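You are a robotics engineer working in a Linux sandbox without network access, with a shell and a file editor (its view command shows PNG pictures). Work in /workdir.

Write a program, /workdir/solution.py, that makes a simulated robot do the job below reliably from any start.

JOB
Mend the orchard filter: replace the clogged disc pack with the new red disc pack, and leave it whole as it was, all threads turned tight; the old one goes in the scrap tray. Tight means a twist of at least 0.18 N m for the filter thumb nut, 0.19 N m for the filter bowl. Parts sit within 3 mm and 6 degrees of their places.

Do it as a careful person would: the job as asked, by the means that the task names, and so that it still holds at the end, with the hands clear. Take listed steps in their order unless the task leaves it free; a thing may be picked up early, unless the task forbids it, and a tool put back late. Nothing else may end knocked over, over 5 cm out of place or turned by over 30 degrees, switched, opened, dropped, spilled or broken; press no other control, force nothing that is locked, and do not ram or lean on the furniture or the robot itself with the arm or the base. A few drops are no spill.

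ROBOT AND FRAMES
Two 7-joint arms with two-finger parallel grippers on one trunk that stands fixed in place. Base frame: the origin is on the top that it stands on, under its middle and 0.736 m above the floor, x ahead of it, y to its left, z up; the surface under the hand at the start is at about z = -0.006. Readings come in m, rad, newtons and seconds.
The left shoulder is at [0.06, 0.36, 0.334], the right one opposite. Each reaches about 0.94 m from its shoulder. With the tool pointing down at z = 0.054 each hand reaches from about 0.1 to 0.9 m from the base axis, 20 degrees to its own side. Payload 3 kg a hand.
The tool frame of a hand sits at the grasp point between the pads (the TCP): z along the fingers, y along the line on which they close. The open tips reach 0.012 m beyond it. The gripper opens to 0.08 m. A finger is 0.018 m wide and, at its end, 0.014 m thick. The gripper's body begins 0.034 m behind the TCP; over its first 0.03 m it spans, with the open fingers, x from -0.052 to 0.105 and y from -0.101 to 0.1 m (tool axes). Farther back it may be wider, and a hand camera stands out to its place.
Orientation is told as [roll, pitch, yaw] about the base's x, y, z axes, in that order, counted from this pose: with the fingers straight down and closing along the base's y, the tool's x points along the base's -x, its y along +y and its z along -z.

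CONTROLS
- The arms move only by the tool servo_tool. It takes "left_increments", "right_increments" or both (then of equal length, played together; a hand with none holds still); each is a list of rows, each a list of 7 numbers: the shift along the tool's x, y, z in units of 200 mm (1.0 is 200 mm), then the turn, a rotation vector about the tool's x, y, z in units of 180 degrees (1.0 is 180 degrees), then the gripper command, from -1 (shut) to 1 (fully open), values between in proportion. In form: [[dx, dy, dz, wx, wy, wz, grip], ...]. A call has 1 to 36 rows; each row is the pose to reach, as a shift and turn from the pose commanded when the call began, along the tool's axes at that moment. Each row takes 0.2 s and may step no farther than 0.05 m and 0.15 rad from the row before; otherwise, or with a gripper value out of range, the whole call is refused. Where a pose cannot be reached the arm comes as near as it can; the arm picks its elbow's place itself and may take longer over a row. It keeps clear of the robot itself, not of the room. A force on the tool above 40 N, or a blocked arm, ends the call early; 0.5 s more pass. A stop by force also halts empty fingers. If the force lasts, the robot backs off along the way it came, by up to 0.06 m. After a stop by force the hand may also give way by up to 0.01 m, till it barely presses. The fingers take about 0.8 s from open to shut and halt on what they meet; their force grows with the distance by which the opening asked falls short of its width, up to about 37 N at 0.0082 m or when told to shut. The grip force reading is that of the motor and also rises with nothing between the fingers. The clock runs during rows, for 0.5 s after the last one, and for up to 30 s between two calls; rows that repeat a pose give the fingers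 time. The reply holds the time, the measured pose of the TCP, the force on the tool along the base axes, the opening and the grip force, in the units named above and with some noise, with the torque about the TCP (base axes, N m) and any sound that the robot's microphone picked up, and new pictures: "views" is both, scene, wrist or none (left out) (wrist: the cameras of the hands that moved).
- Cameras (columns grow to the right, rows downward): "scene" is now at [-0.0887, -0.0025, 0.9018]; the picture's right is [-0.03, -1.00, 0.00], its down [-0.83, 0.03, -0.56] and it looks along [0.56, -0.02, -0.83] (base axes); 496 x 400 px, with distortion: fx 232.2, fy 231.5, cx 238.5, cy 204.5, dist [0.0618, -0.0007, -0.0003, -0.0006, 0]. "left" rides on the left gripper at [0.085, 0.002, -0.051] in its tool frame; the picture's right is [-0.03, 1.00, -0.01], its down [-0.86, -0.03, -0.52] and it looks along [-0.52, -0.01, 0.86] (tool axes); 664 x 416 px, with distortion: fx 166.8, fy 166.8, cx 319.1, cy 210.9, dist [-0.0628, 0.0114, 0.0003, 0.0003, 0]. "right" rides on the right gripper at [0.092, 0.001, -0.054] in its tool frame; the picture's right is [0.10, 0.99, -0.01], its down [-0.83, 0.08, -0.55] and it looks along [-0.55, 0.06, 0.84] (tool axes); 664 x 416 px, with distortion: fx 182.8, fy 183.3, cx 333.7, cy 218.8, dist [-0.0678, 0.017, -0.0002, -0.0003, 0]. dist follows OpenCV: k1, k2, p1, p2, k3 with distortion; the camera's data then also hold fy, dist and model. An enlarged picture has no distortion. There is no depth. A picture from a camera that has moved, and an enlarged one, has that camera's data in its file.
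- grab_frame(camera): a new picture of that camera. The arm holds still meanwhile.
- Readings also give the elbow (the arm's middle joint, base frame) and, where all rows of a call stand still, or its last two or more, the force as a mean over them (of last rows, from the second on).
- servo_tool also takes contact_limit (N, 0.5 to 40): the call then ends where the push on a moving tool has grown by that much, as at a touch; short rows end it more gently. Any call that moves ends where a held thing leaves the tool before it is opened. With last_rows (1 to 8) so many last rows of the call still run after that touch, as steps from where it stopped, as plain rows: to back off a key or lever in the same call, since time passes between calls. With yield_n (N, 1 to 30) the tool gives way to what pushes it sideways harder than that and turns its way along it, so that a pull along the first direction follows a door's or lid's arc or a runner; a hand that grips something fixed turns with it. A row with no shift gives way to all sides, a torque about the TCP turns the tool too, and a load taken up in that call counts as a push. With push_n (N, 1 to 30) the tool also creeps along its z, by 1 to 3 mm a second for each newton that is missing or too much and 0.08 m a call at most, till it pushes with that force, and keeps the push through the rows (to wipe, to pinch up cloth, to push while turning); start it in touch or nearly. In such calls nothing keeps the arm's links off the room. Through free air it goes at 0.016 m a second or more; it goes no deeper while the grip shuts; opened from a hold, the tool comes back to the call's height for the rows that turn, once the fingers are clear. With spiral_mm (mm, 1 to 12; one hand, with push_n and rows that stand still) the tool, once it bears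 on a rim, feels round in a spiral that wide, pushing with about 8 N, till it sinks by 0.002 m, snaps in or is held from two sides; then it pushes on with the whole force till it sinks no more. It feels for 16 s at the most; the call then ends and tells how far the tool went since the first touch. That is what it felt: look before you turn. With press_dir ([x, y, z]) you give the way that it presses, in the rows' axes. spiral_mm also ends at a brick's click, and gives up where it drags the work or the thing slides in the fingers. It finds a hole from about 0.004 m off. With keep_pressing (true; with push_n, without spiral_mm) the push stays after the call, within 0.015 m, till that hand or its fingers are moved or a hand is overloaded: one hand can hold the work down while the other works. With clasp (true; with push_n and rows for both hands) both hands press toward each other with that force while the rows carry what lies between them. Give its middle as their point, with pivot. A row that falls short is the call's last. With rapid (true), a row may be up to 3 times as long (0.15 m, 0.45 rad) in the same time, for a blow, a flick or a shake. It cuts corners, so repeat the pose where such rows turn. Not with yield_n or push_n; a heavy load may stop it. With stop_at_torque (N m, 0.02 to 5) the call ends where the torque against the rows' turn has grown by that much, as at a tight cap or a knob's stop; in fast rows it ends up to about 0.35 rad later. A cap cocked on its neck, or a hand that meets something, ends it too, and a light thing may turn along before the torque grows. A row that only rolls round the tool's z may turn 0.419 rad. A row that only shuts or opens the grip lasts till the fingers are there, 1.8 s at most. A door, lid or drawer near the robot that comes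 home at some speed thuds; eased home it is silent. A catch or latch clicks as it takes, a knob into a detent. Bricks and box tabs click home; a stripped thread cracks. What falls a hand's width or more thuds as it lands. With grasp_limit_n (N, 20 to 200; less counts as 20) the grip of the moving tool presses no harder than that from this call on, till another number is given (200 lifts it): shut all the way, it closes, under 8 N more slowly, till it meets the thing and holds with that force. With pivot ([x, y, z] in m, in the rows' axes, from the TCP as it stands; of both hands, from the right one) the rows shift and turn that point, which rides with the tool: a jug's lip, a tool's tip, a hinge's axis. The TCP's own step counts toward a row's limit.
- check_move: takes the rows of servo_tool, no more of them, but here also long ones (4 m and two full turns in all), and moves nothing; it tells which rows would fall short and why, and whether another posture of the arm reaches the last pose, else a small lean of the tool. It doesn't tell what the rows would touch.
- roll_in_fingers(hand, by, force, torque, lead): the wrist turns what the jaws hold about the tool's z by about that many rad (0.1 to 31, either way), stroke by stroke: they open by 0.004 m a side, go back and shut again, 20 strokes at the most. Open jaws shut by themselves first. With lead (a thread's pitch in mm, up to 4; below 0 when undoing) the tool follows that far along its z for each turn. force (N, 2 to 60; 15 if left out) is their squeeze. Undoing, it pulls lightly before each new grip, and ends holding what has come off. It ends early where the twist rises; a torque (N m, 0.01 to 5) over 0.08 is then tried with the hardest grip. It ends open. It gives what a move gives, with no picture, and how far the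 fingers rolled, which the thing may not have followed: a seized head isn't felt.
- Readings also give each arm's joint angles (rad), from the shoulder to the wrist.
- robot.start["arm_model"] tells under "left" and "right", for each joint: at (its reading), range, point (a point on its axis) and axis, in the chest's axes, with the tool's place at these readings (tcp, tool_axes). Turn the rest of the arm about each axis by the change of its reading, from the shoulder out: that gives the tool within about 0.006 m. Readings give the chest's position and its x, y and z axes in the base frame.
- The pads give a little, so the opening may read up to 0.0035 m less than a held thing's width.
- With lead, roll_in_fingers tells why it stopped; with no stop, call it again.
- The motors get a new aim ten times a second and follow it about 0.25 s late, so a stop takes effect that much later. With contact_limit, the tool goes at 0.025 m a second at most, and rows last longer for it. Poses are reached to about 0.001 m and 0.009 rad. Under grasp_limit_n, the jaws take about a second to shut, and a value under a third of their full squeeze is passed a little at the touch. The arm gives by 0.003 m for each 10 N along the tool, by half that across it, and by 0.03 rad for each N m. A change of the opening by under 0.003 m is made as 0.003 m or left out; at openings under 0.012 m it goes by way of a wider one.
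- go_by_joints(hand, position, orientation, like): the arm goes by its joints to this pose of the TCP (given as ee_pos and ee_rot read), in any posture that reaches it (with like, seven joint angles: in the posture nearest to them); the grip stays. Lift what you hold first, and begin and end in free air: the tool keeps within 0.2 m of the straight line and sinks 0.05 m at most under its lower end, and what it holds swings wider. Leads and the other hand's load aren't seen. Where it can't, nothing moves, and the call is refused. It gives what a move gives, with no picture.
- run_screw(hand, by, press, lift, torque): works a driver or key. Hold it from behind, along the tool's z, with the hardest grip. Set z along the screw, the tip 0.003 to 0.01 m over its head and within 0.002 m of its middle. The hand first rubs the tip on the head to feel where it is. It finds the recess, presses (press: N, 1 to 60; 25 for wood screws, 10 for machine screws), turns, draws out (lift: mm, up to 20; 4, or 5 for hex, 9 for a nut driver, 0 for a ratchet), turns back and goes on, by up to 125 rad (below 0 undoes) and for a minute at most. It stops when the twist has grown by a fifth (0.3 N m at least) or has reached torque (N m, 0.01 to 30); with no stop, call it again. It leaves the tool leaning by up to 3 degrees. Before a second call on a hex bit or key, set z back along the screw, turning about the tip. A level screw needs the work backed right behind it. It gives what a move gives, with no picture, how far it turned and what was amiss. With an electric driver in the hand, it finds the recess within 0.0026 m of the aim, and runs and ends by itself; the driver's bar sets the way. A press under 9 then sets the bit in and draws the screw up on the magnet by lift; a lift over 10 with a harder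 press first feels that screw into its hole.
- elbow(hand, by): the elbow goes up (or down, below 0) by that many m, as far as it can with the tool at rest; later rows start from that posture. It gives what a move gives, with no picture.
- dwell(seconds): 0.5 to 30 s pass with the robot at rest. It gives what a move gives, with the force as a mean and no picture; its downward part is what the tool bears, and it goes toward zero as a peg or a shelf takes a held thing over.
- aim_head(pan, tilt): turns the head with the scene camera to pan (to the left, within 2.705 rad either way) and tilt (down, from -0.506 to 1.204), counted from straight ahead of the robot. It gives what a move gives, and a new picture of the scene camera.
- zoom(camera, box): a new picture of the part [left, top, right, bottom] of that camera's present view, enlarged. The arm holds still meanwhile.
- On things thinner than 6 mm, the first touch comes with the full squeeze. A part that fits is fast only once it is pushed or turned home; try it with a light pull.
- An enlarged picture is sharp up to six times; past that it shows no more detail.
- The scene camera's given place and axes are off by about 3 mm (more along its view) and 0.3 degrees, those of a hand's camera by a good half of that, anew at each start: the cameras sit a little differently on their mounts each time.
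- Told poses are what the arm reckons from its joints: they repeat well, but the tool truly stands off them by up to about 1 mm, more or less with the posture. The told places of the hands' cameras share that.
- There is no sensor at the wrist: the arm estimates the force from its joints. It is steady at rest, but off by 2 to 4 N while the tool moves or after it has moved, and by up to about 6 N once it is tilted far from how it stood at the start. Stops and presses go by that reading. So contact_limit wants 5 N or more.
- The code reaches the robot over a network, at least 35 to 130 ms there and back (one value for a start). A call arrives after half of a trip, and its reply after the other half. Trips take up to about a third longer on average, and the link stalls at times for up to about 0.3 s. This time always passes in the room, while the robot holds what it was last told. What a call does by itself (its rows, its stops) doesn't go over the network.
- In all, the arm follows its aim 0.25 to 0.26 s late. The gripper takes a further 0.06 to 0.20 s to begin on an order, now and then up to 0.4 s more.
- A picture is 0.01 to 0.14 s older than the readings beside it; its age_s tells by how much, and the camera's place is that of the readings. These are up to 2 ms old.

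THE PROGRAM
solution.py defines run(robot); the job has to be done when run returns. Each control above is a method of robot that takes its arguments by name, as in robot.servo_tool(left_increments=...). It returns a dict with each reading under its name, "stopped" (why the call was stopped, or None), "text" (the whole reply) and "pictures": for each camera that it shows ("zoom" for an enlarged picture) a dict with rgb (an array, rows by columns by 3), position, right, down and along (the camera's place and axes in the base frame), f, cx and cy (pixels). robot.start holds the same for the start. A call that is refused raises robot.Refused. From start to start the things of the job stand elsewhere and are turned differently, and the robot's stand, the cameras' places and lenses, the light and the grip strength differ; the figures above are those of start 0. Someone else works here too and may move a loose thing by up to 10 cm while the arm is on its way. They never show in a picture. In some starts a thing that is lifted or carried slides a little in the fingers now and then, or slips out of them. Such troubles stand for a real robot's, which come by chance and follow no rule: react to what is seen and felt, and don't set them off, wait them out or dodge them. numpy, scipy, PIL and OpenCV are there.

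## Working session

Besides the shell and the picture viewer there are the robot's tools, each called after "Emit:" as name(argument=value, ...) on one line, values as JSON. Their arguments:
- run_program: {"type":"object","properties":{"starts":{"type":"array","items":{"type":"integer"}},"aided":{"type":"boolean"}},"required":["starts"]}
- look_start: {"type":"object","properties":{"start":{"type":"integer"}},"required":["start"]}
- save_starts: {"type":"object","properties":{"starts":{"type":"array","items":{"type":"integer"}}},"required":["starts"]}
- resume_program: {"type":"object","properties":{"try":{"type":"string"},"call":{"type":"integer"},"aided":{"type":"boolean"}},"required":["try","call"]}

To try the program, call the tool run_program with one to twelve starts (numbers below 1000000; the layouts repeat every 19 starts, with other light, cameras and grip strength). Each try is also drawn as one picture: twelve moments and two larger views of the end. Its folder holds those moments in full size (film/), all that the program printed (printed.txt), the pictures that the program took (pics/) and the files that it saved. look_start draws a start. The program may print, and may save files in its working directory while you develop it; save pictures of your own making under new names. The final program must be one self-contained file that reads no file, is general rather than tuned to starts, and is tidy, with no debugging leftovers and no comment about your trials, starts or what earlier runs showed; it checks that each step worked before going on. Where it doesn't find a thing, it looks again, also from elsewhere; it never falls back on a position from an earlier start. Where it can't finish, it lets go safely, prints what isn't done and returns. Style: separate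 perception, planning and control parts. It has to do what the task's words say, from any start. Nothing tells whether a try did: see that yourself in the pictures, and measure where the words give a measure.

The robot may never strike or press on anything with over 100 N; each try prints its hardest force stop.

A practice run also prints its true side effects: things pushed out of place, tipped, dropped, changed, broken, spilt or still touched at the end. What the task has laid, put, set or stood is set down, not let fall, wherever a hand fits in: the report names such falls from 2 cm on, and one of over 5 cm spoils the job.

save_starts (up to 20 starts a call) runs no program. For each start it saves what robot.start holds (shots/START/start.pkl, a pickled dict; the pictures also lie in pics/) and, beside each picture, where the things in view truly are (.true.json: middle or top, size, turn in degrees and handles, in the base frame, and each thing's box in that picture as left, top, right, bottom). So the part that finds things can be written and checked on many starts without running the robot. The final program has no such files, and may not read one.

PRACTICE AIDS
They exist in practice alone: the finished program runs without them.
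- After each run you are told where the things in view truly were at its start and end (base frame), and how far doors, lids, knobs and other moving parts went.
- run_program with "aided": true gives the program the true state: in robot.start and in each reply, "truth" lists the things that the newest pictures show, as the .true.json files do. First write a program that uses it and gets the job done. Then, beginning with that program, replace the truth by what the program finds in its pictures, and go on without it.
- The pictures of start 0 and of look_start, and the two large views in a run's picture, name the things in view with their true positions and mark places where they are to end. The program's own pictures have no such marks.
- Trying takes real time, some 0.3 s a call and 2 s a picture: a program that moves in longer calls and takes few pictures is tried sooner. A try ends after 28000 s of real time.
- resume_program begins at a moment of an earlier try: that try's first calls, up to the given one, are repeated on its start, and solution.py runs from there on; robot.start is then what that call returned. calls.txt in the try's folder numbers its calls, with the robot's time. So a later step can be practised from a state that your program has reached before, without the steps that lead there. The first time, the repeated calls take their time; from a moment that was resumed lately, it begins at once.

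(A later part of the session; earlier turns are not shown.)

```bash
cd /workdir && cat src/50_plan.py
```

```text
# ==================================================================================================
# Planning
#
# The fingers always close along a level line, so a yaw and a tilt tell how the tool is turned.
# The hand camera sits behind the fingers, as seen along the yaw. A positive tilt raises it and
# swings the palm ahead.
# ==================================================================================================

FINGERS_DOWN = np.diag([-1.0, 1.0, -1.0])
SHOULDER = np.array([0.06, -0.36, 0.334])
SIDE_TILT = 42 * DEGREE         # lets the spindle pass between the palm and the camera
OTHER_TILTS = np.radians([0, 20, 42, 62, 76, 88])
VIEW_TILT = 30 * DEGREE         # makes the hand camera look straight down
WRIST_RANGE = (-3.45, 1.9)      # of the last joint, short of its stops
FIRST_TURN = 1.5                # that a part is turned into its thread before it is let go
WIDE_OPEN = 0.08
PLAY = 0.016                    # by which the fingers open wider than a part
CLEARANCE = 0.03                # from everything while the hand travels
MARGINS = (0.005, 0.015, 0.03, 0.045)
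YAWS = np.arange(0, 360, 15) * DEGREE
LOOKOUTS = np.array([(0.55, -0.3, 0), (0.6, -0.05, 0), (0.45, 0.15, 0), (0.35, -0.05, 0),
                     (0.33, -0.3, 0)])

HAND = np.vstack([box_skin(*extent, 0.025) for extent in (
    ((-0.022, 0.022), (-0.102, 0.102), (-0.10, -0.033)),
    ((-0.055, -0.02), (-0.04, 0.04), (-0.08, -0.042)),
    ((0.02, 0.118), (-0.025, 0.025), (-0.095, -0.046)),
    ((-0.048, 0.048), (-0.048, 0.048), (-0.27, -0.11)))])

# Balls round the forearm: how far up from the wrist and how far out along the wrist's axis.
FOREARM = ((0, 0.06), (0, -0.06), (0.1, 0.05), (0.1, -0.05), (0.2, 0), (0.3, 0), (0.39, 0))


def tool_pose(place, yaw, tilt):
    return Pose(place, turn(yaw * UP) @ turn(tilt * Y) @ FINGERS_DOWN)


def yaw_of(tool):
    """The tool's yaw, counted so that the wrist can turn from any yaw straight to any other."""
    middle = bearing(tool.p - SHOULDER) - np.mean(WRIST_RANGE)
    return middle + math.remainder(bearing(tool.R[:, 1]) - math.pi / 2 - middle, 2 * math.pi)


def tilt_of(tool):
    return math.atan2(tool.R[2, 0], -tool.R[2, 2])


def tilt_in(hold):
    """The tool's tilt at which a part that is held so stands upright."""
    return math.atan2(hold.axis[0], -hold.axis[2])


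def glide(start, end, step=0.04):
    """Poses that lead from start to end, close enough together to be the rows of a move."""
    first, last = (np.array([*tool.p, yaw_of(tool), tilt_of(tool)]) for tool in (start, end))
    change = last - first
    length, angle = np.linalg.norm(change[:3]), np.linalg.norm(change[3:])
    count = math.ceil(max(length / step, angle / 0.125, 1))
    return [tool_pose(v[:3], *v[3:]) for v in np.linspace(first, last, count + 1)[1:]]


def sweep(start, end):
    """Poses that lead straight from start to end while turning the shorter way round."""
    shift, rotation = start.step_to(end)
    shares = np.linspace(0, 1, 41)[1:]
    return [start @ Pose(share * shift, turn(share * rotation)) for share in shares]


def helix(start, axis, angle, pitch):
    """Poses that screw the tool down by the angle, about the vertical through a place."""
    return [Pose(axis - a * pitch / (2 * math.pi) * UP, turn(-a * UP)) @ start.shifted(-axis)
            for a in np.linspace(0, angle, math.ceil(angle / 0.125) + 1)[1:]]


def distinct(tools):
    """The tool poses, without those that are much like an earlier one."""
    given = []
    for tool in tools:
        if not any(tool.is_near(other, 0.02, 0.2) for other in given):
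            given.append(tool)
            yield tool


def cheapest(costs, count=None):
    """The indices of the lowest finite costs, in rising order."""
    return [k for k in np.argsort(costs)[:count] if np.isfinite(costs[k])]


def fingers(opening):
    """Points over both fingers, in the tool's frame."""
    finger = np.vstack([box_skin((-0.009, 0.009), (0, 0.014), (-0.008, 0.012), 0.02),
                        box_skin((-0.011, 0.011), (0.008, 0.027), (-0.033, -0.015), 0.025)])
    return np.vstack([(finger + opening / 2 * Y) * [1, side, 1] for side in (-1, 1)])


def forearm_skin(wrist, elbow, hinge):
    """Points over the wrist and forearm, for arrays of wrist and elbow places and wrist axes."""
    along = unit(elbow - wrist)
    centres = np.stack([wrist + up * along + out * hinge for up, out in FOREARM], axis=1)
    return around(centres[:, :, None], 0.065).reshape(len(wrist), -1, 3)


def arm_at(tools):
    """For each tool pose roughly: points over wrist and forearm, and the strain (1 at a limit)."""
    p, R = np.array([tool.p for tool in tools]), np.array([tool.R for tool in tools])
    along = R[:, :, 2]
    flange = p - 0.207 * along
    elbow = SHOULDER + 0.35 * (flange - SHOULDER) * [1, 1, 0] + 0.25 * UP
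    hinge = unit(np.cross(along, elbow - flange))
    inward = np.cross(hinge, along)
    wrist = flange + 0.088 * inward
    roll = np.arctan2(np.sum(R[:, :, 0] * hinge, axis=1), np.sum(R[:, :, 0] * inward, axis=1))
    roll = (roll - np.mean(WRIST_RANGE) + math.pi) % (2 * math.pi) - math.pi
    bend = np.arctan2(*(np.sum((elbow - wrist) * way, axis=1) for way in (inward, -along)))
    strains = [np.abs(roll) / 2.5, np.abs(np.linalg.norm(wrist - SHOULDER, axis=1) - 0.48) / 0.21,
               np.abs(bend - 1.3) / 1.1]
    return forearm_skin(wrist, elbow, hinge), np.max(strains, axis=0)


class Linkage:
    """The joints of an arm, by which its postures along a path are foreseen."""

    def __init__(self, model, chest):
        self.at, self.axes = np.array(model["at"]), np.array(model["axis"])
        self.points = np.add(model["point"], chest)
        self.tool = Pose(np.add(model["tcp"], chest), np.transpose(model["tool_axes"]))

    def posture(self, angles):
        """At these angles: a point on each joint, the axis of each joint, and the tool's pose."""
        link, points, axes = Pose(), [], []
        for point, axis, angle in zip(self.points, self.axes, angles - self.at):
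            link = link @ Pose(point, turn(angle * axis)) @ Pose(-point)
            points.append(link @ point)
            axes.append(link.R @ axis)
        return np.array(points), np.array(axes), link @ self.tool

    def follow(self, angles, path):
        """The angles at each pose of the path, if the joints always turn as little as they can."""
        for goal in path:
            for _ in range(3):
                points, axes, tool = self.posture(angles)
                rates = np.hstack([np.cross(axes, tool.p - points), axes])
                error = np.hstack([tool.R @ step for step in tool.step_to(goal)])
                angles = angles + rates @ np.linalg.solve(rates.T @ rates + 1e-4 * np.eye(6), error)
            yield angles

    def skins(self, series):
        """For each set of angles, points over the wrist and forearm."""
        points, axes, _ = map(np.array, zip(*map(self.posture, series)))
        return forearm_skin(points[:, 5], points[:, 3], axes[:, 5])


class Bench:
    """Where everything stands, and what room that leaves the arm."""

    def __init__(self):
        self.places = {}        # the pose of each thing that is known and not on the spindle
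        self.stack = [CLOGGED, YELLOW, BLUE, COLLAR, NUT, BOWL]
        self.clutter = np.zeros(GRID.shape[:2])
        self.on_table = np.zeros(GRID.shape[:2], bool)

    @property
    def table(self):
        return self.places[HEAD].p[2] if HEAD in self.places else 0.0

    def under(self, pose):
        """The spot of the table under a pose."""
        return pose.at_height(self.table).p

    def seat_height(self, part):
        """How high over the table the part stands in the stack, or would stand on top of it."""
        below = itertools.takewhile(lambda other: other is not part, self.stack)
        stacked = STACK_SEAT + sum(other.foot + other.top for other in below)
        return BOWL_SEAT if part is BOWL else stacked

    def seat(self, part):
        return Pose(self.places[HEAD].p + (self.seat_height(part) + part.foot) * UP)

    def tilt_for(self, part):
        """The tilt that the hand needs to hold the part at its seat."""
        over_tcp = SPINDLE_TIP - (self.seat_height(part) + part.foot + part.grip)
        return SIDE_TILT if over_tcp > 0.028 else 0.0

    def lift_for(self, part):
        """The lift from its seat that leaves the part well over the spindle and the nut."""
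        return max(0.05, SPINDLE_TIP + 0.015 - self.seat_height(part))

    def shift_filter(self, shift):
        self.places[HEAD] = self.places[HEAD].shifted(shift)

    def on_spindle(self, pose):
        return apart(pose.p, self.places[HEAD].p) < 0.025

    def in_tray(self, pose):
        return bool(np.all(np.abs(self.places[TRAY].inverse() @ pose.p) < (0.058, 0.043, TRAY_RIM)))

    def everything(self):
        if HEAD not in self.places:
            return self.places
        seats = {part: self.seat(part) for part in self.stack}
        return {**self.places, SPINDLE: self.places[HEAD], **seats}

    def relief(self, without=(), margin=0.0):
        """For each cell, the height of the highest thing within the margin."""
        heights = (self.table + self.clutter).astype(np.float32)
        for thing, pose in self.everything().items():
            for corners in [] if thing in without else thing.bulk:
                covered = filled(heights.shape, np.dstack(cells_of(pose @ corners)[::-1]))
                heights[covered] = np.maximum(heights[covered], (pose @ corners)[..., 2].max())
        width = 2 * round(margin / CELL) + 1
        return cv2.dilate(heights, cv2.getStructuringElement(cv2.MORPH_ELLIPSE, (width, width)))

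    def gaps(self, tools, extra, without, margins):
        """For each margin and tool pose, the least height of the arm over what is under it."""
        body = np.vstack([HAND, extra])
        points = np.concatenate([[tool @ body for tool in tools], arm_at(tools)[0]], axis=1)
        cells = cells_of(points)
        return np.array([np.min(points[..., 2] - self.relief(without, margin)[cells], axis=1)
                         for margin in margins])

    def costs(self, tools, opening, without=()):
        """How cramped and awkward each tool pose is; infinite where the arm has no room for it."""
        room = np.sum(self.gaps(tools, fingers(opening), without, MARGINS) > 0, axis=0)
        strain = arm_at(tools)[1]
        return np.where((room > 0) & (strain < 1.15), 2 * strain ** 3 + 6 * 0.4 ** room, np.inf)

    def ranked(self, tools, opening, without=(), costs=0.0):
        """Those of the tool poses that the arm has room for, the best first."""
        return [tools[k] for k in cheapest(costs + self.costs(tools, opening, without))]

    def clears(self, linkage, angles, path):
        """Tells whether along the path the wrist stays bent and the forearm clear of everything.

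        Where it starts out short of that, it is enough that it gets no worse.
        """
        series = np.array([angles, *linkage.follow(angles, path)])
        points = linkage.skins(series)
        gaps = np.min(points[..., 2] - self.relief((), MARGINS[0])[cells_of(points)], axis=1)
        bends = series[:, 5]
        return gaps.min() > min(0, gaps[0] - 0.005) and bends.min() > min(0.1, bends[0] - 0.2)

    def routes(self, start, end, extra, keep_low):
        """Paths up from start, over everything between and down to end: a roomy and a tight one."""
        across = [start.at_height(end.p[2]), *glide(start.at_height(end.p[2]), end, 0.03)]
        roomy, tight = end.p[2] + CLEARANCE - self.gaps(across, extra, (), (CLEARANCE, MARGINS[0]))
        tight[3:-3] = roomy[3:-3]
        for needs in (roomy, tight):
            needs = ndimage.maximum_filter1d([start.p[2], *needs, end.p[2]], 3)[1:-1]
            rising, falling = np.maximum.accumulate(needs), np.maximum.accumulate(needs[::-1])[::-1]
            hump = np.minimum(rising, falling)
            heights = hump if keep_low else np.full_like(hump, hump.max())
            stops = [start, *(tool.at_height(z) for tool, z in zip(across, heights)), end]
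            yield [tool for a, b in itertools.pairwise(stops) for tool in glide(a, b)]
            keep_low = True

    def grips(self, part, pose, tilt):
        """Tool poses for taking the part, such that it stands upright at that tilt of the tool."""
        if pose.lean < 5 * DEGREE:
            tools = [tool_pose(pose.p + part.grip * UP, yaw, tilt) for yaw in YAWS]
        else:
            ends = (1,) if part is BOWL or pose.lean < 60 * DEGREE else (1, -1)
            tools = [tool_pose(pose.p + part.grip * axis, bearing(side * axis),
                               tilt + side * math.acos(axis[2]))
                     for axis in np.outer(ends, pose.axis) for side in (1, -1)]
        tools = [tool.at_height(max(tool.p[2], self.table + 0.014 + 0.006 * math.sin(tool.lean)))
                 for tool in tools]
        without = [part, SPINDLE, *self.stack] if self.on_spindle(pose) else [part]
        return self.ranked(tools, part.width + PLAY, without)

    def views(self, place, height, extra):
        """Tool poses from which the hand camera looks down on the place."""
        over = place + height * UP
        tools = [tool_pose(over + 0.05 * heading(yaw), yaw, VIEW_TILT) for yaw in YAWS]
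        lifts = np.maximum(0, 0.03 - self.gaps(tools, extra, (), [0.03])[0])
        return self.ranked([tool.shifted(lift * UP) for tool, lift in zip(tools, lifts)], WIDE_OPEN,
                           costs=10 * lifts)

    def fittings(self, part, hold):
        """Tool poses that hold the part at its seat in the filter."""
        foot = self.seat(part).p - part.foot * UP
        tools = [setting(part, hold, yaw, tilt_in(hold)).shifted(foot) for yaw in YAWS]
        if part.pitch:
            least = bearing(foot - SHOULDER) - WRIST_RANGE[1] + 1.5 * FIRST_TURN
            tools = [tool for tool in tools if yaw_of(tool) > least]
        return self.ranked(tools, part.width + PLAY, [SPINDLE, *self.stack])

    def parkings(self, part, hold):
        """Tool poses that stand the part out of the way, with room to take it for its seat."""
        free = depth_in(self.relief() < self.table + 0.001)
        edge = depth_in(self.on_table)
        costs = 3 * apart(GRID, self.places[HEAD].p) + 15 * np.maximum(0, 0.11 - edge)
        for thing, pose in self.places.items():
            if thing is not BOARD:
                berth = 0.22 if BOWL in (part, thing) else 0.1
                costs += 20 * np.maximum(0, berth - apart(GRID, pose.p))
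        girth = apart(corners_of(part, Pose()), 0).max()
        roomy = (free > girth + 0.022) & (edge > girth + 0.025)
        costs = np.where(roomy, costs, np.inf)[::4, ::4].ravel()
        likely = np.argsort(costs)[:240]
        spots = GRID[::4, ::4].reshape(-1, 3)[likely] + self.table * UP
        grips = [tool_pose(spot + (part.foot + part.grip) * UP, yaw, self.tilt_for(part))
                 for spot in spots for yaw in YAWS[::2]]
        taking = self.costs(grips, part.width + PLAY).reshape(len(spots), -1).min(axis=1)
        costs = costs[likely] + taking / 2
        best = cheapest(costs, 120)
        return self._settings(part, hold, spots[best], costs[best]) if best else []

    def scrappings(self, part, hold):
        """Tool poses that set the part down in the tray."""
        offsets = lattice((2, 1, 0), 1) * [0.014, 0.012, 0]
        return self._settings(part, hold, self.places[TRAY] @ (offsets + TRAY_FLOOR * UP),
                              40 * apart(offsets, 0))

    def _settings(self, part, hold, spots, costs):
        """Tool poses that set the part on the spots: flat if there is room, else on its rim."""
        tools = []
        for slant in (0,) if part is BOWL else (0, 8, 16, 24, 36, 48):
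            tilts = {tilt_in(hold) + sign * slant * DEGREE for sign in (-1, 1)}
            ways = [setting(part, hold, yaw, tilt) for yaw in YAWS[::2] for tilt in tilts]
            tools += self.ranked([way.shifted(spot) for spot in spots for way in ways],
                                 part.width + PLAY, costs=np.repeat(costs, len(ways)))
            if len(tools) > 100:
                break
        return tools


def setting(part, hold, yaw, tilt):
    """The tool pose that puts the held part over the origin, with its lowest point at height 0."""
    tool = tool_pose(np.zeros(3), yaw, tilt)
    foot = tool @ hold @ (-part.foot * UP)
    return tool.shifted(-np.array([*foot[:2], corners_of(part, tool @ hold)[:, 2].min()]))
```

```bash
cd /workdir && cat src/10_head.py src/20_things.py
```

```text
"""Mends the orchard filter: swaps the clogged disc pack for the red one and screws it shut again.

After some geometry and the makes of the things come perception, planning and control.
Lengths are in metres and angles in radians; places are in the base frame unless said otherwise.
"""
import copy
import itertools
import math
from contextlib import suppress
from dataclasses import dataclass
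from functools import partial

import cv2
import numpy as np
from scipy import ndimage
from scipy.spatial.transform import Rotation

# ==================================================================================================
# Geometry
# ==================================================================================================

X, Y, UP = np.eye(3)
LEVEL = X + Y
DEGREE = math.pi / 180


def unit(vector):
    return vector / np.maximum(np.linalg.norm(vector, axis=-1, keepdims=True), 1e-12)


def turn(rotation_vector):
    return Rotation.from_rotvec(rotation_vector).as_matrix()


def heading(angle):
    return np.array([math.cos(angle), math.sin(angle), 0.0])


def bearing(vector):
    return math.atan2(vector[1], vector[0])


def apart(a, b):
    """The level distance between places."""
    return np.linalg.norm((a - b)[..., :2], axis=-1)


def lattice(reach, step):
    """Shifts on a grid that fills the box of the given half sizes."""
    counts = np.round(np.asarray(reach) / step).astype(int)
    return np.array(list(itertools.product(*(range(-n, n + 1) for n in counts)))) * step


def around(centre, radius):
    return centre + radius * unit(lattice((1, 1, 1), 1))


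def polygon(radius, sides):
    return radius * np.array([heading(2 * math.pi * k / sides) for k in range(sides)])


def rectangle(length, width):
    return np.array([[1, 1, 0], [-1, 1, 0], [-1, -1, 0], [1, -1, 0]]) * [length / 2, width / 2, 0]


def rounded(length, width, radius):
    centres = rectangle(length - 2 * radius, width - 2 * radius)
    return np.array([centre + radius * heading((2 * k + step) * math.pi / 4)
                     for k, centre in enumerate(centres) for step in range(3)])


def block(outline, low, high):
    """The lower and upper corners of an upright block."""
    return np.array([outline + low * UP, outline + high * UP])


def box_skin(xs, ys, zs, spacing):
    """Points all over the faces of a box, given by its extent along each axis."""
    ticks = [np.linspace(a, b, math.ceil((b - a) / spacing) + 1) for a, b in (xs, ys, zs)]
    return np.array([point for point in itertools.product(*ticks)
                     if any(value in ends for value, ends in zip(point, (xs, ys, zs)))])


class Pose:
    """A rigid placement: position p and rotation R."""

    def __init__(self, p=(0.0, 0.0, 0.0), R=np.eye(3)):
        self.p = np.array(p, float)
        self.R = np.array(R, float)

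    def __matmul__(self, other):
        if isinstance(other, Pose):
            return Pose(self.p + self.R @ other.p, self.R @ other.R)
        return np.asarray(other) @ self.R.T + self.p

    def inverse(self):
        return Pose(-self.R.T @ self.p, self.R.T)

    def shifted(self, shift):
        return Pose(self.p + shift, self.R)

    def at_height(self, z):
        return Pose([self.p[0], self.p[1], z], self.R)

    def step_to(self, other):
        """The shift and the rotation vector, in this pose's axes, that lead to the other."""
        step = self.inverse() @ other
        return step.p, Rotation.from_matrix(step.R).as_rotvec()

    def steps_along(self, path):
        """The steps to each pose of a path, with turns that count on past half a circle."""
        steps = []
        for shift, rotation in map(self.step_to, path):
            if steps and np.linalg.norm(rotation - steps[-1][1]) > math.pi:
                rotation -= 2 * math.pi * unit(rotation)
            steps.append((shift, rotation))
        return steps

    def is_near(self, other, distance, angle=math.inf):
        return bool(np.all(np.linalg.norm(self.step_to(other), axis=1) < (distance, angle)))

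    @property
    def axis(self):
        return self.R[:, 2]

    @property
    def lean(self):
        """The angle between the z axis and the vertical, whichever end is up."""
        return math.acos(min(1.0, abs(self.R[2, 2])))


class Edges:
    """Samples along a solid's edges: point, direction, and the normals of the faces that meet.

    With a window (height, inner and outer radius) they show only through that zone about z.
    """

    def __init__(self, lines, spacing, window=None):
        samples = []
        for start, end, first, second in lines:
            count = max(1, round(np.linalg.norm(end - start) / spacing))
            shares = (np.arange(count) + 0.5) / count
            samples += [(start + (end - start) * share, unit(end - start), first, second)
                        for share in shares]
        self.samples = np.array(samples)
        self.points = self.samples[:, 0]
        self.window = window

    def seen_from(self, eye):
        """The samples at which one face is turned to the eye and the other away."""
        sight = eye - self.points
        first, second = (np.sum(sight * self.samples[:, k], axis=1) > 0 for k in (2, 3))
        shown = first != second
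        if self.window:
            height, inner, outer = self.window
            radii = apart(self.points + sight * (height - self.points[:, 2:]) / sight[:, 2:], 0)
            shown &= (inner <= radii) & (radii <= outer)
        return self.samples[shown]


def solid(layers, spacing=0.002, window=None):
    """The edges of the solid that spans a rising series of level, counterclockwise polygons."""
    layers = np.asarray(layers)
    ahead = np.roll(layers, -1, axis=1)
    walls = unit(np.cross((ahead - layers)[:-1], np.diff(layers, axis=0)))
    lid = np.broadcast_to(UP, walls[:1].shape)
    faces = np.concatenate([-lid, walls, lid])
    rims = (layers, ahead, faces[:-1], faces[1:])
    ribs = (layers[:-1], layers[1:], walls, np.roll(walls, 1, axis=1))
    return Edges([line for group in (rims, ribs)
                  for line in zip(*(array.reshape(-1, 3) for array in group))], spacing, window)


def rim(corners, face, spacing=0.002, window=None):
    """A closed line on a face, which shows whenever that face is turned to the eye."""
    return Edges([(a, b, face, 0 * UP) for a, b in zip(corners, np.roll(corners, -1, axis=0))],
                 spacing, window)


# ==================================================================================================
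# The things
#
# A shape is a list of Edges, by which a thing is found; a bulk is a list of blocks, which the hand
# keeps clear of; a colour gives the ranges of the three measures of Picture.colours.
# ==================================================================================================

ANY = (-9, 9)


@dataclass(frozen=True, eq=False)
class Thing:
    name: str
    shape: list
    bulk: list
    colour: tuple


@dataclass(frozen=True, eq=False)
class Part(Thing):
    """A part of the filter. Its origin is the middle of the body that the fingers take."""
    width: float            # of that body
    sides: int              # of that body
    foot: float             # from the origin down to where it stands
    top: float              # from the origin up to its upper face
    core: np.ndarray        # points that show its colour from whichever side
    grip: float             # from the origin up to the TCP that holds it
    pitch: float = 0.0      # of its thread
    thread: float = 0.0     # the length of its thread
    twist: float = 0.0      # N m, at which it is tight


def corners_of(thing, pose):
    return pose @ np.vstack([corners.reshape(-1, 3) for corners in thing.bulk])


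def spot_under(part, pose):
    """The place under the part's origin that is level with its lowest point."""
    return pose.at_height(corners_of(part, pose)[:, 2].min()).p


def resting(part, spot, R=np.eye(3)):
    """The pose of a part that is turned so and rests on that spot."""
    return Pose(spot - spot_under(part, Pose(R=R)), R)


def ring(name, colour, width, height, bore, sides, **handling):
    half, outer, inner = height / 2, polygon(width / 2, sides), polygon(bore / 2, sides)
    body = block(outer, -half, half)
    shape = [solid(body), rim(outer + half * UP, UP, 0.004), rim(inner + half * UP, UP),
             rim(inner - half * UP, UP, window=(half, 0, 0.45 * bore))]
    core = polygon(0.33 * width, 8)
    return Part(name, shape, [body], colour, width, sides, half, half, core, **handling)


def disc_pack(name, colour):
    return ring(name + " disc pack", colour, 0.042, 0.022, 0.013, 32, grip=0.008)


BLACK = ((-0.3, 0.2), (-0.2, 0.35), (-9, 0.0))
WHITE = ((-0.12, 0.15), (-0.18, 0.1), (0.1, 9))
RED = disc_pack("red", ((0.6, 9), ANY, ANY))
YELLOW = disc_pack("yellow", ((-0.1, 0.4), (-9, -0.65), (-0.4, 9)))
BLUE = disc_pack("blue", ((-9, -0.1), (0.3, 9), ANY))
CLOGGED = disc_pack("clogged", ((0.05, 0.4), (-0.45, -0.1), (-9, 0.0)))
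COLLAR = ring("collar", WHITE, 0.042, 0.010, 0.013, 32, grip=0.009)
NUT = ring("thumb nut", BLACK, 0.030, 0.016, 0.0085, 10, grip=0.007,
           pitch=0.0015, thread=0.008, twist=0.18)

KNOB = solid([polygon(radius, 12) + z * UP for radius, z in
              ((0.0156, -0.009), (0.016, -0.0086), (0.016, 0.0086), (0.0156, 0.009))])
SKIRT = solid(block(polygon(0.0293, 24), -0.130, -0.112), 0.004, window=(0, 0.019, math.inf))
BOWL = Part("bowl", [KNOB, SKIRT],
            [block(polygon(0.030, 12), -0.130, -0.009), block(polygon(0.016, 12), -0.009, 0.009)],
            BLACK, width=0.032, sides=12, foot=0.130, top=0.009, grip=0.006,
            core=np.vstack([polygon(0.011, 8), polygon(0.027, 4) - 0.121 * UP]),
            pitch=0.003, thread=0.009, twist=0.19)

# Heights over the foot of the filter head.
BOWL_SEAT, STACK_SEAT, SPINDLE_TIP = 0.056, 0.068, 0.1565

PLATE = block(rectangle(0.2, 0.13), 0, 0.012)
HEAD = Thing("filter", [solid(PLATE, 0.008)],
             [PLATE, block(rectangle(0.2, 0.04), 0, BOWL_SEAT),
              block(polygon(0.036, 12), 0, 0.066)],
             ((-0.4, 0.0), (0.0, 0.4), (-9, -0.3)))
SPINDLE = Thing("spindle", [solid(block(polygon(0.006, 16), STACK_SEAT, 0.138), 0.003),
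                            solid(block(polygon(0.004, 16), 0.146, SPINDLE_TIP - 0.001), 0.003),
                            rim(polygon(0.0032, 16) + SPINDLE_TIP * UP, UP)],
                [block(polygon(0.008, 8), 0, SPINDLE_TIP)], (ANY, ANY, ANY))
TRAY_FLOOR, TRAY_RIM = 0.004, 0.03
TRAY_BODY = np.array([rounded(0.135, 0.105, 0.007), rounded(0.14, 0.11, 0.009) + TRAY_RIM * UP])
TRAY_WALLS = [np.roll(block(rectangle(0.137, 0.107), 0, TRAY_RIM), k, axis=1)[:, :2]
              for k in range(4)]
TRAY = Thing("scrap tray", [solid(TRAY_BODY, 0.01), rim(TRAY_BODY[1], UP, 0.02)],
             [block(rectangle(0.14, 0.11), 0, TRAY_FLOOR), *TRAY_WALLS],
             ((-0.1, 0.1), (-0.12, 0.08), (-0.35, 9)))
BOARD_BODY = block(rectangle(0.14, 0.12), 0, 0.008)
BOARD = Thing("spares board", [solid(BOARD_BODY, 0.008)],
              [BOARD_BODY, block(polygon(0.008, 8), 0, 0.018)],
              ((0.15, 0.6), (-0.6, -0.12), (-9, -0.1)))

# The clearest edges of the open finger pads, in the tool's frame.
PADS = [Edges([(np.multiply(a, [1, side, 1]), np.multiply(b, [1, side, 1]), X, 0 * X)
               for side in (-1, 1)
               for a, b in (((0.009, 0.04925, -0.004), (0.009, 0.04925, 0.008)),
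                            ((0.009, 0.040, 0.00956), (0.009, 0.048, 0.00956)),
                            ((-0.009, 0.0407, -0.0052), (-0.009, 0.0467, -0.0052)),
                            ((-0.009, 0.0401, -0.005), (-0.009, 0.0401, -0.001)))], 0.001)]
```

```bash
cd /workdir && cat src/70_control.py; cat dev/hooks.py; cat dev/lib.py; cat dev/x_107.py; cat dev/build.sh; cat dev/summ.sh
```

```text
# ==================================================================================================
# Control
# ==================================================================================================

TOUCH = 6           # N, at which a careful move ends
HOVER = 0.05
ATTEMPTS = 6
STAY = (np.zeros(3), np.zeros(3))
ASIDE = tool_pose([0.40, -0.60, 0.42], 0, 0)
IDLE = tool_pose([-0.04, 0.85, 0.45], 100 * DEGREE, 0)


class Trouble(Exception):
    """A step has not worked out."""


class NoRoom(Trouble):
    """The arm can take none of the poses that would serve."""


class Arm:
    """Moves one arm and keeps its latest readings."""

    def __init__(self, robot, side):
        self.robot, self.side = robot, side
        self.reply = robot.start
        self.linkage = Linkage(robot.start["arm_model"][side], robot.start["chest position"])
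        self.aim = self.pose        # the pose last commanded
        self.opening = WIDE_OPEN    # the opening last commanded

    def reading(self, name):
        return self.reply[f"{self.side}_{name}"]

    @property
    def pose(self):
        turned = Rotation.from_euler("xyz", self.reading("ee_rot")).as_matrix()
        return Pose(self.reading("ee_pos"), turned @ FINGERS_DOWN)

    @property
    def on_aim(self):
        return self.aim.is_near(self.pose, 0.008, 0.04)

    @property
    def angles(self):
        return np.array(self.reading("joint angles"))

    @property
    def wrist(self):
        return self.angles[6]

    def _rows(self, steps):
        grip = 2 * self.opening / WIDE_OPEN - 1
        rows = [[*shift / 0.2, *rotation / math.pi, grip] for shift, rotation in steps]
        return {f"{self.side}_increments": np.array(rows).tolist()}

    def _play(self, steps, **options):
        """Plays steps from the aim, and tells whether they all ran."""
        self.reply = self.robot.servo_tool(**self._rows(steps), **options)
        stopped = self.reply["stopped"] or ""
        shift, rotation = steps[-1]
        self.aim = self.aim @ Pose(shift, turn(rotation))
        if not stopped and not self.on_aim:
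            self.reply = self.robot.dwell(seconds=0.5)
        if not stopped and self.on_aim:
            return True
        self.aim = self.aim.at_height(self.pose.p[2]) if "row's line" in stopped else self.pose
        if "left the tool" in stopped:
            raise Trouble("a part slipped out of the fingers")
        return False

    def follow(self, path, **options):
        """Moves through the poses, and tells whether it got to the end."""
        return all(self._play(self.aim.steps_along(path[k:k + 22]), **options)
                   for k in range(0, len(path), 22))

    def can_follow(self, path):
        stride = math.ceil(len(path) / 36)
        rows = self._rows(self.aim.steps_along(path[::-stride][::-1]))
        return f"{self.side} hand would fall short" not in self.robot.check_move(**rows)

    def travel(self, path):
        if not self.follow(path):
            raise Trouble("the arm was held up")

    def move(self, tool, step=0.02):
        self.travel(glide(self.aim, tool, step))

    def rise(self, height):
        self.move(self.aim.shifted(height * UP))

    def feel_to(self, z, limit=TOUCH):
        """Moves straight up or down to that height, and tells whether a touch ended it sooner."""
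        goal = self.aim.at_height(z)
        near = goal.shifted(np.clip(self.aim.p[2] - z, 0, 0.01) * UP)
        path = glide(self.aim, near, 0.005) + glide(near, goal, 0.002)
        return not self.follow(path, contact_limit=limit)

    def wiggle_down(self):
        """Feels round for a hole while pressing down, and presses into it."""
        self._play([STAY, STAY], push_n=2 * TOUCH, spiral_mm=3,
                   press_dir=(-UP @ self.aim.R).tolist())
        self.aim = self.pose

    def centre(self, place, point=(0, 0, 0)):
        """Works off the arm's slack until a point in the tool's frame is right over the place."""
        for gain in (1.0, 0.6, 0.5, 0.5):
            error = (place - self.pose @ point) * LEVEL
            if np.linalg.norm(error) < 0.00035:
                break
            self.move(self.aim.shifted(gain * error))

    def keep_elbow_up(self):
        if abs(self.angles[2]) > 0.7:
            self.reply = self.robot.elbow(hand=self.side, by=0.1)
            self.aim = self.pose

    def untangle(self):
        """Goes up and then aside by the joints, back into the kind of posture it started in."""
        self.move(self.aim.at_height(ASIDE.p[2]))
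        self.reply = self.robot.go_by_joints(
            hand=self.side, position=ASIDE.p.tolist(), orientation=[0, 0, 0],
            like=self.robot.start[f"{self.side}_joint angles"])
        self.aim = self.pose

    def roll(self, angle, pitch=0.0, **options):
        """Turns about the tool's z, following a thread, and tells whether it got to the end."""
        angles = np.linspace(0, angle, math.ceil(abs(angle) / 0.4 + 0.01) + 1)[1:]
        return self._play([(a * pitch / (2 * math.pi) * UP, a * UP) for a in angles], **options)

    def mean_twist(self, angle):
        """Turns in small steps and gives the mean of the torque readings, as each is rough."""
        twists = []
        for _ in range(10):
            self.roll(angle / 10)
            twists.append(self.reading("torque")[2])
        return np.mean(twists)

    def open_to(self, opening):
        self.opening = opening
        self.rest()

    def rest(self):
        self._play([STAY])

    def holds(self, part):
        return self.opening == 0 and abs(self.reading("grip_width") - part.width + 0.001) < 0.004


class Eyes:
    """Takes enlarged pictures and makes up for the cameras' being off their told places."""

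    def __init__(self, robot, arm):
        self.robot, self.arm = robot, arm
        self.scene_camera = Camera(robot.start["pictures"]["scene"])
        self.hand_camera = Camera(robot.start["pictures"][arm.side])
        self.hand_camera.pose = arm.pose.inverse() @ self.hand_camera.pose
        self.mount = self.hand_camera.pose      # where the hand camera truly sits on the tool
        self.scene_error = np.zeros(3)

    def from_head(self, points):
        reply = self.robot.zoom(camera="scene", box=self.scene_camera.box_round(points))
        picture = Picture(reply["pictures"]["zoom"])
        picture.pose = picture.pose.shifted(-self.scene_error)
        picture.balance()
        return picture

    def from_hand(self, points):
        self.arm.rest()
        box = self.hand_camera.box_round(self.arm.pose.inverse() @ points)
        picture = Picture(self.robot.zoom(camera=self.arm.side, box=box)["pictures"]["zoom"])
        picture.pose = self.arm.pose @ self.mount
        return picture

    def calibrate(self):
        """Finds out where the hand camera sits by a look at the open fingers."""
        picture = self.from_hand(self.arm.pose @ block(rectangle(0.02, 0.115), -0.01, 0.012))
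        pads = find_pads(picture, self.arm.pose)
        if pads is not None:
            self.mount = pads.inverse() @ self.mount
        return pads is not None




# ---------------- dev hooks ----------------
import pickle, time, traceback, os
np.set_printoptions(precision=1,suppress=True,linewidth=220)
_LOG=open('dev.log','w'); _N=[0]; _TR={}; _CL=[0.0]; _SUP=[]
def log(*a): print(f'[{_N[0]} {_CL[0]:.0f}]',*a,file=_LOG,flush=True)
class _Proxy:
    def __init__(s,r): s.r=r; s.start=r.start; s.Refused=r.Refused
    def __getattr__(s,n):
        f=getattr(s.r,n)
        def g(**k):
            r=f(**k); _N[0]+=1; _CL[0]=r.get('clock',_CL[0])
            if r.get('pictures'):
                _TR.clear(); t=r.get('truth') or []
                for o in (t['things'] if isinstance(t,dict) else t): _TR[o['name']]=o
            ex=[l for l in r['text'].split('\n') if not l.startswith(('left_','right_','chest','head pan','clock','left joints','right joints','stops so far','truth')) and 'times; it has' not in l]
            if n=='check_move':
                if 'fall short' in r['text']: log('   check:',r['text'][28:150])
            elif n in('elbow','go_by_joints'): log(n,'    elbow',np.array(r['right_joint angles']),r['stopped'])
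            elif n not in('zoom','grab_frame') and (ex or r['stopped']):
                log('   ',n,'|'.join(ex)[:200].replace('the force on the tool changed by as much as was asked; the commanded pose now lies on the row\'s line, as far along as the tool got','TOUCH'),'z %.1f'%(1000*r['right_ee_pos'][2]),'F',np.array(r['right_wrist_force']),'Tz',r['right_torque'][2],'w',r['right_grip_width'])
            return r
        return g
_NAME={'collar':'filter collar','thumb nut':'filter thumb nut','bowl':'filter bowl'}
def _true(part):
    o=_TR.get(_NAME.get(part.name,part.name))
    if o is None: return None,None
    return np.array(o['centre']),o['tilt']
def _err(part,pose):
    c,t=_true(part)
    if c is None or pose is None: return ''
    return f'ERR {1000*(pose@((part.top-part.foot)/2*UP)-c)} lean {pose.lean/DEGREE:.1f}/{t}'
_search=search
def search(*a,**k):
    f=_search(*a,**k); _SUP.append(round(f.support,2)); return f
def _enc(x):
    if isinstance(x,Picture): return ('pic',dict(rgb=x.rgb.astype(np.uint8),position=x.pose.p,right=x.pose.R[:,0],down=x.pose.R[:,1],along=x.pose.R[:,2],f=x.focal[0],cx=x.centre[0],cy=x.centre[1]))
    if isinstance(x,Thing): return ('thing',x.name)
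    if isinstance(x,Pose): return ('pose',(x.p,x.R))
    if isinstance(x,(tuple,list)): return ('list',[_enc(y) for y in x])
    return ('raw',x)
def _wrap_find(name):
    f=globals()[name]
    def g(*a):
        _SUP.clear(); t=time.process_time(); r=f(*a); t=time.process_time()-t
        pickle.dump((name,[_enc(x) for x in a],_enc(r),dict(_TR)),open(f'f{_N[0]:03d}_{name}.pkl','wb'))
        part=next((x for x in a if isinstance(x,Thing)),None); info=''
        if r is None: info='NONE'
        elif name=='find_held': info=f'hold {1000*r.p} tilt {tilt_in(r)/DEGREE:.1f} (was {1000*a[3].p} {tilt_in(a[3])/DEGREE:.1f}) '+_err(part,a[2]@r)
        elif name=='find_pads': info=1000*r.p
        elif name=='read_packs': info=[p.name for p in r]
        elif name=='find_spindle': info=f'off {1000*(r.p-a[1].p)}'+(f" ERR {1000*(r.p-_TR['filter head']['centre'])[:2]}" if 'filter head' in _TR else '')
        elif isinstance(part,Part): info=f'off {1000*(r.p-getattr(a[2],"p",a[2]))} lean {r.lean/DEGREE:.1f} '+_err(part,r)
        else: info=1000*r.p
        log('  ',name,part.name if part else '',_SUP,info,f'{t:.1f}s'); return r
    globals()[name]=g
for _n in [n for n in list(globals()) if n.startswith('find_') or n=='read_packs']: _wrap_find(_n)
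def _dump(j):
    b=j.bench
    pickle.dump(dict(places={t.name:(p.p,p.R) for t,p in b.places.items()},stack=[t.name for t in b.stack],clutter=b.clutter.astype(np.float16),on_table=b.on_table,load=j.load and j.load.name,hold=j.hold and (j.hold.p,j.hold.R),aim=(j.arm.aim.p,j.arm.aim.R),opening=j.arm.opening,mount=(j.eyes.mount.p,j.eyes.mount.R),scene_error=j.eyes.scene_error,scene=j.overview and _enc(j.overview.picture),explained=j.overview and j.overview.explained),open(f'b{_N[0]:03d}.pkl','wb'))
_cl=Bench.clears
def _cl2(s,L,q,path):
    r=_cl(s,L,q,path)
    if not r:
        Q=np.array([q,*L.follow(q,path)]); P=L.skins(Q); g=np.min(P[...,2]-s.relief((),MARGINS[0])[cells_of(P)],axis=1)
        log('   UNCLEAR yaw %.0f tilt %.0f gap %.3f at %d/%d bend %.2f'%(yaw_of(path[-1])/DEGREE,tilt_of(path[-1])/DEGREE,g.min(),g.argmin(),len(g),Q[:,5].min()))
    return r
Bench.clears=_cl2
_fo=Arm.follow
def _fo2(s,path,**o):
    q=s.angles; r=_fo(s,path,**o)
    if r and len(path)>6 and not o and s.side=='right':
        p=list(s.linkage.follow(q,path))[-1]; A,B=s.linkage.skins([p,s.angles]); e=np.linalg.norm(A-B,axis=1).reshape(len(FOREARM),-1).max(axis=1)
        log('   PRED wrist %.0f mid %.0f elbow %.0f q6 %.2f'%(1000*e[:2].max(),1000*e[4],1000*e[6],p[5]-s.angles[5]))
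    return r
Arm.follow=_fo2
_oa=Arm.on_aim.fget
def _oa2(s):
    r=_oa(s)
    if not r:
        d,a=s.aim.step_to(s.pose); log('   OFFAIM mm',1000*(s.pose.p-s.aim.p),'mrad',1000*a,'F',np.array(s.reading('wrist_force')),'q',s.angles)
    return r
Arm.on_aim=property(_oa2)
_mt=Arm.mean_twist
def _mt2(s,a):
    r=_mt(s,a); log('    mean twist %.3f gf %.0f'%(r,s.reading('gripper_force'))); return r
Arm.mean_twist=_mt2
_ov=Overview.__init__
def _ov2(s,p,t):
    pickle.dump(('overview',[_enc(p),_enc(t)],_enc(None),dict(_TR)),open(f'f{_N[0]:03d}_overview.pkl','wb')); _ov(s,p,t)
Overview.__init__=_ov2
def _wrap(cls,name):
    f=getattr(cls,name)
    def g(s,*a,**k):
        if name in ('park','put_on','pick_up','discard'): _dump(s)
        if name!='approach': log(name,*[x.name for x in a if isinstance(x,Thing)])
        try: r=f(s,*a,**k)
        except Trouble as e:
            if not hasattr(e,'seen'): e.seen=1; log('TROUBLE',e); _dump(s)
            raise
        if name=='approach': log('   at',np.round(1000*r.p),'yaw %.0f tilt %.0f'%(yaw_of(r)/DEGREE,tilt_of(r)/DEGREE),'gaps',np.round(1000*s.bench.gaps([r],np.zeros((0,3)),[SPINDLE,*s.bench.stack],MARGINS)[:,0]) if HEAD in s.bench.places else '','q',np.array(s.arm.reading('joint angles')))
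        return r
    setattr(cls,name,g)
for _n in ('get_ready','survey','approach','remove','install','take_off','pick_up','park','discard','put_on','screw_on','unscrew','finish'): _wrap(Job,_n)
_run=run
def run(robot):
    try: _run(_Proxy(robot))
    except Exception: log(traceback.format_exc()); print('CRASH',traceback.format_exc()[-300:])
def _restore(robot,f):
    d=pickle.load(open(f,'rb')); T={t.name:t for t in list(globals().values()) if isinstance(t,Thing)}
    r=_Proxy(robot); st=dict(r.dwell(seconds=0.5)); st['pictures']={c:r.grab_frame(camera=c)['pictures'][c] for c in ('scene','right')}; st['arm_model']=pickle.load(open('/workdir/shots/0/start.pkl','rb'))['arm_model']; r.start=st
    j=Job(r); b=j.bench; b.places={T[k]:Pose(*v) for k,v in d['places'].items()}; b.stack=[T[k] for k in d['stack']]
    b.clutter=d['clutter'].astype(float); b.on_table=d['on_table']; j.load=T.get(d['load']); j.hold=d['hold'] and Pose(*d['hold'])
    j.arm.aim=Pose(*d['aim']); j.arm.opening=d['opening']; j.eyes.mount=Pose(*d['mount']); j.eyes.scene_error=d['scene_error']
    j.overview=Overview(Picture(d['scene'][1]),b.table)
    if 'explained' in d: j.overview.explained=d['explained']
    return j
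import glob,pickle,json,sys,time
for _f in sorted(glob.glob('/workdir/src/*.py')): exec(compile(open(_f).read(),_f,'exec'))
sys.path.insert(0,'/workdir/dev')
from mont import mont
from util import load, truth
np.set_printoptions(precision=4,suppress=True,linewidth=200)
def tool_of(r): return Pose(r['right_ee_pos'],Rotation.from_euler('xyz',r['right_ee_rot']).as_matrix()@FINGERS_DOWN)
def draw(pic,shape,pose,im=None,col=(0,0,255),txt=None):
    if im is None: im=np.ascontiguousarray(pic.rgb[:,:,::-1].astype(np.uint8))
    for u,v in pic.project(pic.outline(shape,pose)[0]): cv2.circle(im,(int(u*16),int(v*16)),20,col,-1,cv2.LINE_AA,4)
    if txt: cv2.putText(im,txt,(5,25),0,0.8,(0,0,255),2)
    return im
S7=[1,2,3,4,6,8,9,12,15,16]
def log7(s): return pickle.load(open(f'/workdir/runs/007_start{s}/log.pkl','rb'))
def log13(s): return pickle.load(open(f'/workdir/runs/0{13 if s<10 else 14}_start{s}/log.pkl','rb'))
_THINGS={t.name:t for t in list(globals().values()) if isinstance(t,Thing)}
def dec(x):
    k,v=x
    return Picture(v) if k=='pic' else _THINGS[v] if k=='thing' else Pose(*v) if k=='pose' else [dec(y) for y in v] if k=='list' else v
def case(f):
    n,a,r,t=pickle.load(open(f,'rb')); return n,[dec(x) for x in a],dec(r),t
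def show_case(f):
    n,a,r,t=case(f); pic=a[0]; im=np.ascontiguousarray(pic.rgb[:,:,::-1].astype(np.uint8))
    if isinstance(r,Pose) and isinstance(a[1],Thing): draw(pic,a[1].shape,a[2]@r if n=='find_held' else r,im)
    cv2.putText(im,f.replace('runs/',''),(5,20),0,0.6,(0,0,255),2); return im
def bench_of(f):
    d=pickle.load(open(f,'rb')); b=Bench(); b.places={_THINGS[k]:Pose(*v) for k,v in d['places'].items()}; b.stack=[_THINGS[k] for k in d['stack']]
    b.clutter=d['clutter'].astype(float); b.on_table=d['on_table']
    return b,_THINGS.get(d['load']),d['hold'] and Pose(*d['hold']),Pose(*d['aim']),d

def run(robot):
    j=_restore(robot,'/workdir/runs/036_start107/b504.pkl'); a=j.arm; r=a.robot
    def yaw():
        r.zoom(camera='right',box=[280,150,390,220]); return _TR.get('filter thumb nut',{}).get('yaw')
    def series(angle,n):
        T=[]
        for _ in range(n): a.roll(angle/n); T.append(a.reading('torque')[2])
        return np.array(T)
    j.grasp_seated(NUT,j.see_fitted(NUT)); print('yaw',yaw())
    for k in range(2):
        a.open_to(0.04); a.roll(WRIST_RANGE[0]+0.5-a.wrist); T0=series(2.0,20); a.roll(-2.5); a.roll(0.5)
        a.open_to(0); T1=series(2.0,20); print('free %.3f +- %.3f'%(T0.mean(),T0.std()),'held %.3f'%T1.mean(),np.round(100*(T1-T0.mean())),'yaw',yaw())
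    a.open_to(0.04); a.open_to(0); print('yaw',yaw())
    a.roll(-1.2); print('undone yaw',yaw())
    for k in range(8):
        T=series(0.2,6); print('twist %.2f'%(T.mean()-T0.mean()),'yaw',yaw())
cd /workdir; if [ "$1" = final ]; then cat src/*.py > solution.py; else cat src/*.py dev/hooks.py $1 > solution.py; fi; python3 -m py_compile solution.py && rm -rf __pycache__; wc -l solution.py
cd /workdir/runs; for d in $1_start*; do echo "== $d $(grep -h 'mean twist' $d/dev.log | awk '{if($7<3) b=$5; else printf "%.2f(gf %s) ", $5-b, $7}')"; grep -h -E "TROUBLE|NONE|heard|Traceback|Error|slid|force on the tool rose" $d/dev.log | cut -c1-170 | head -${2:-8}; done
```

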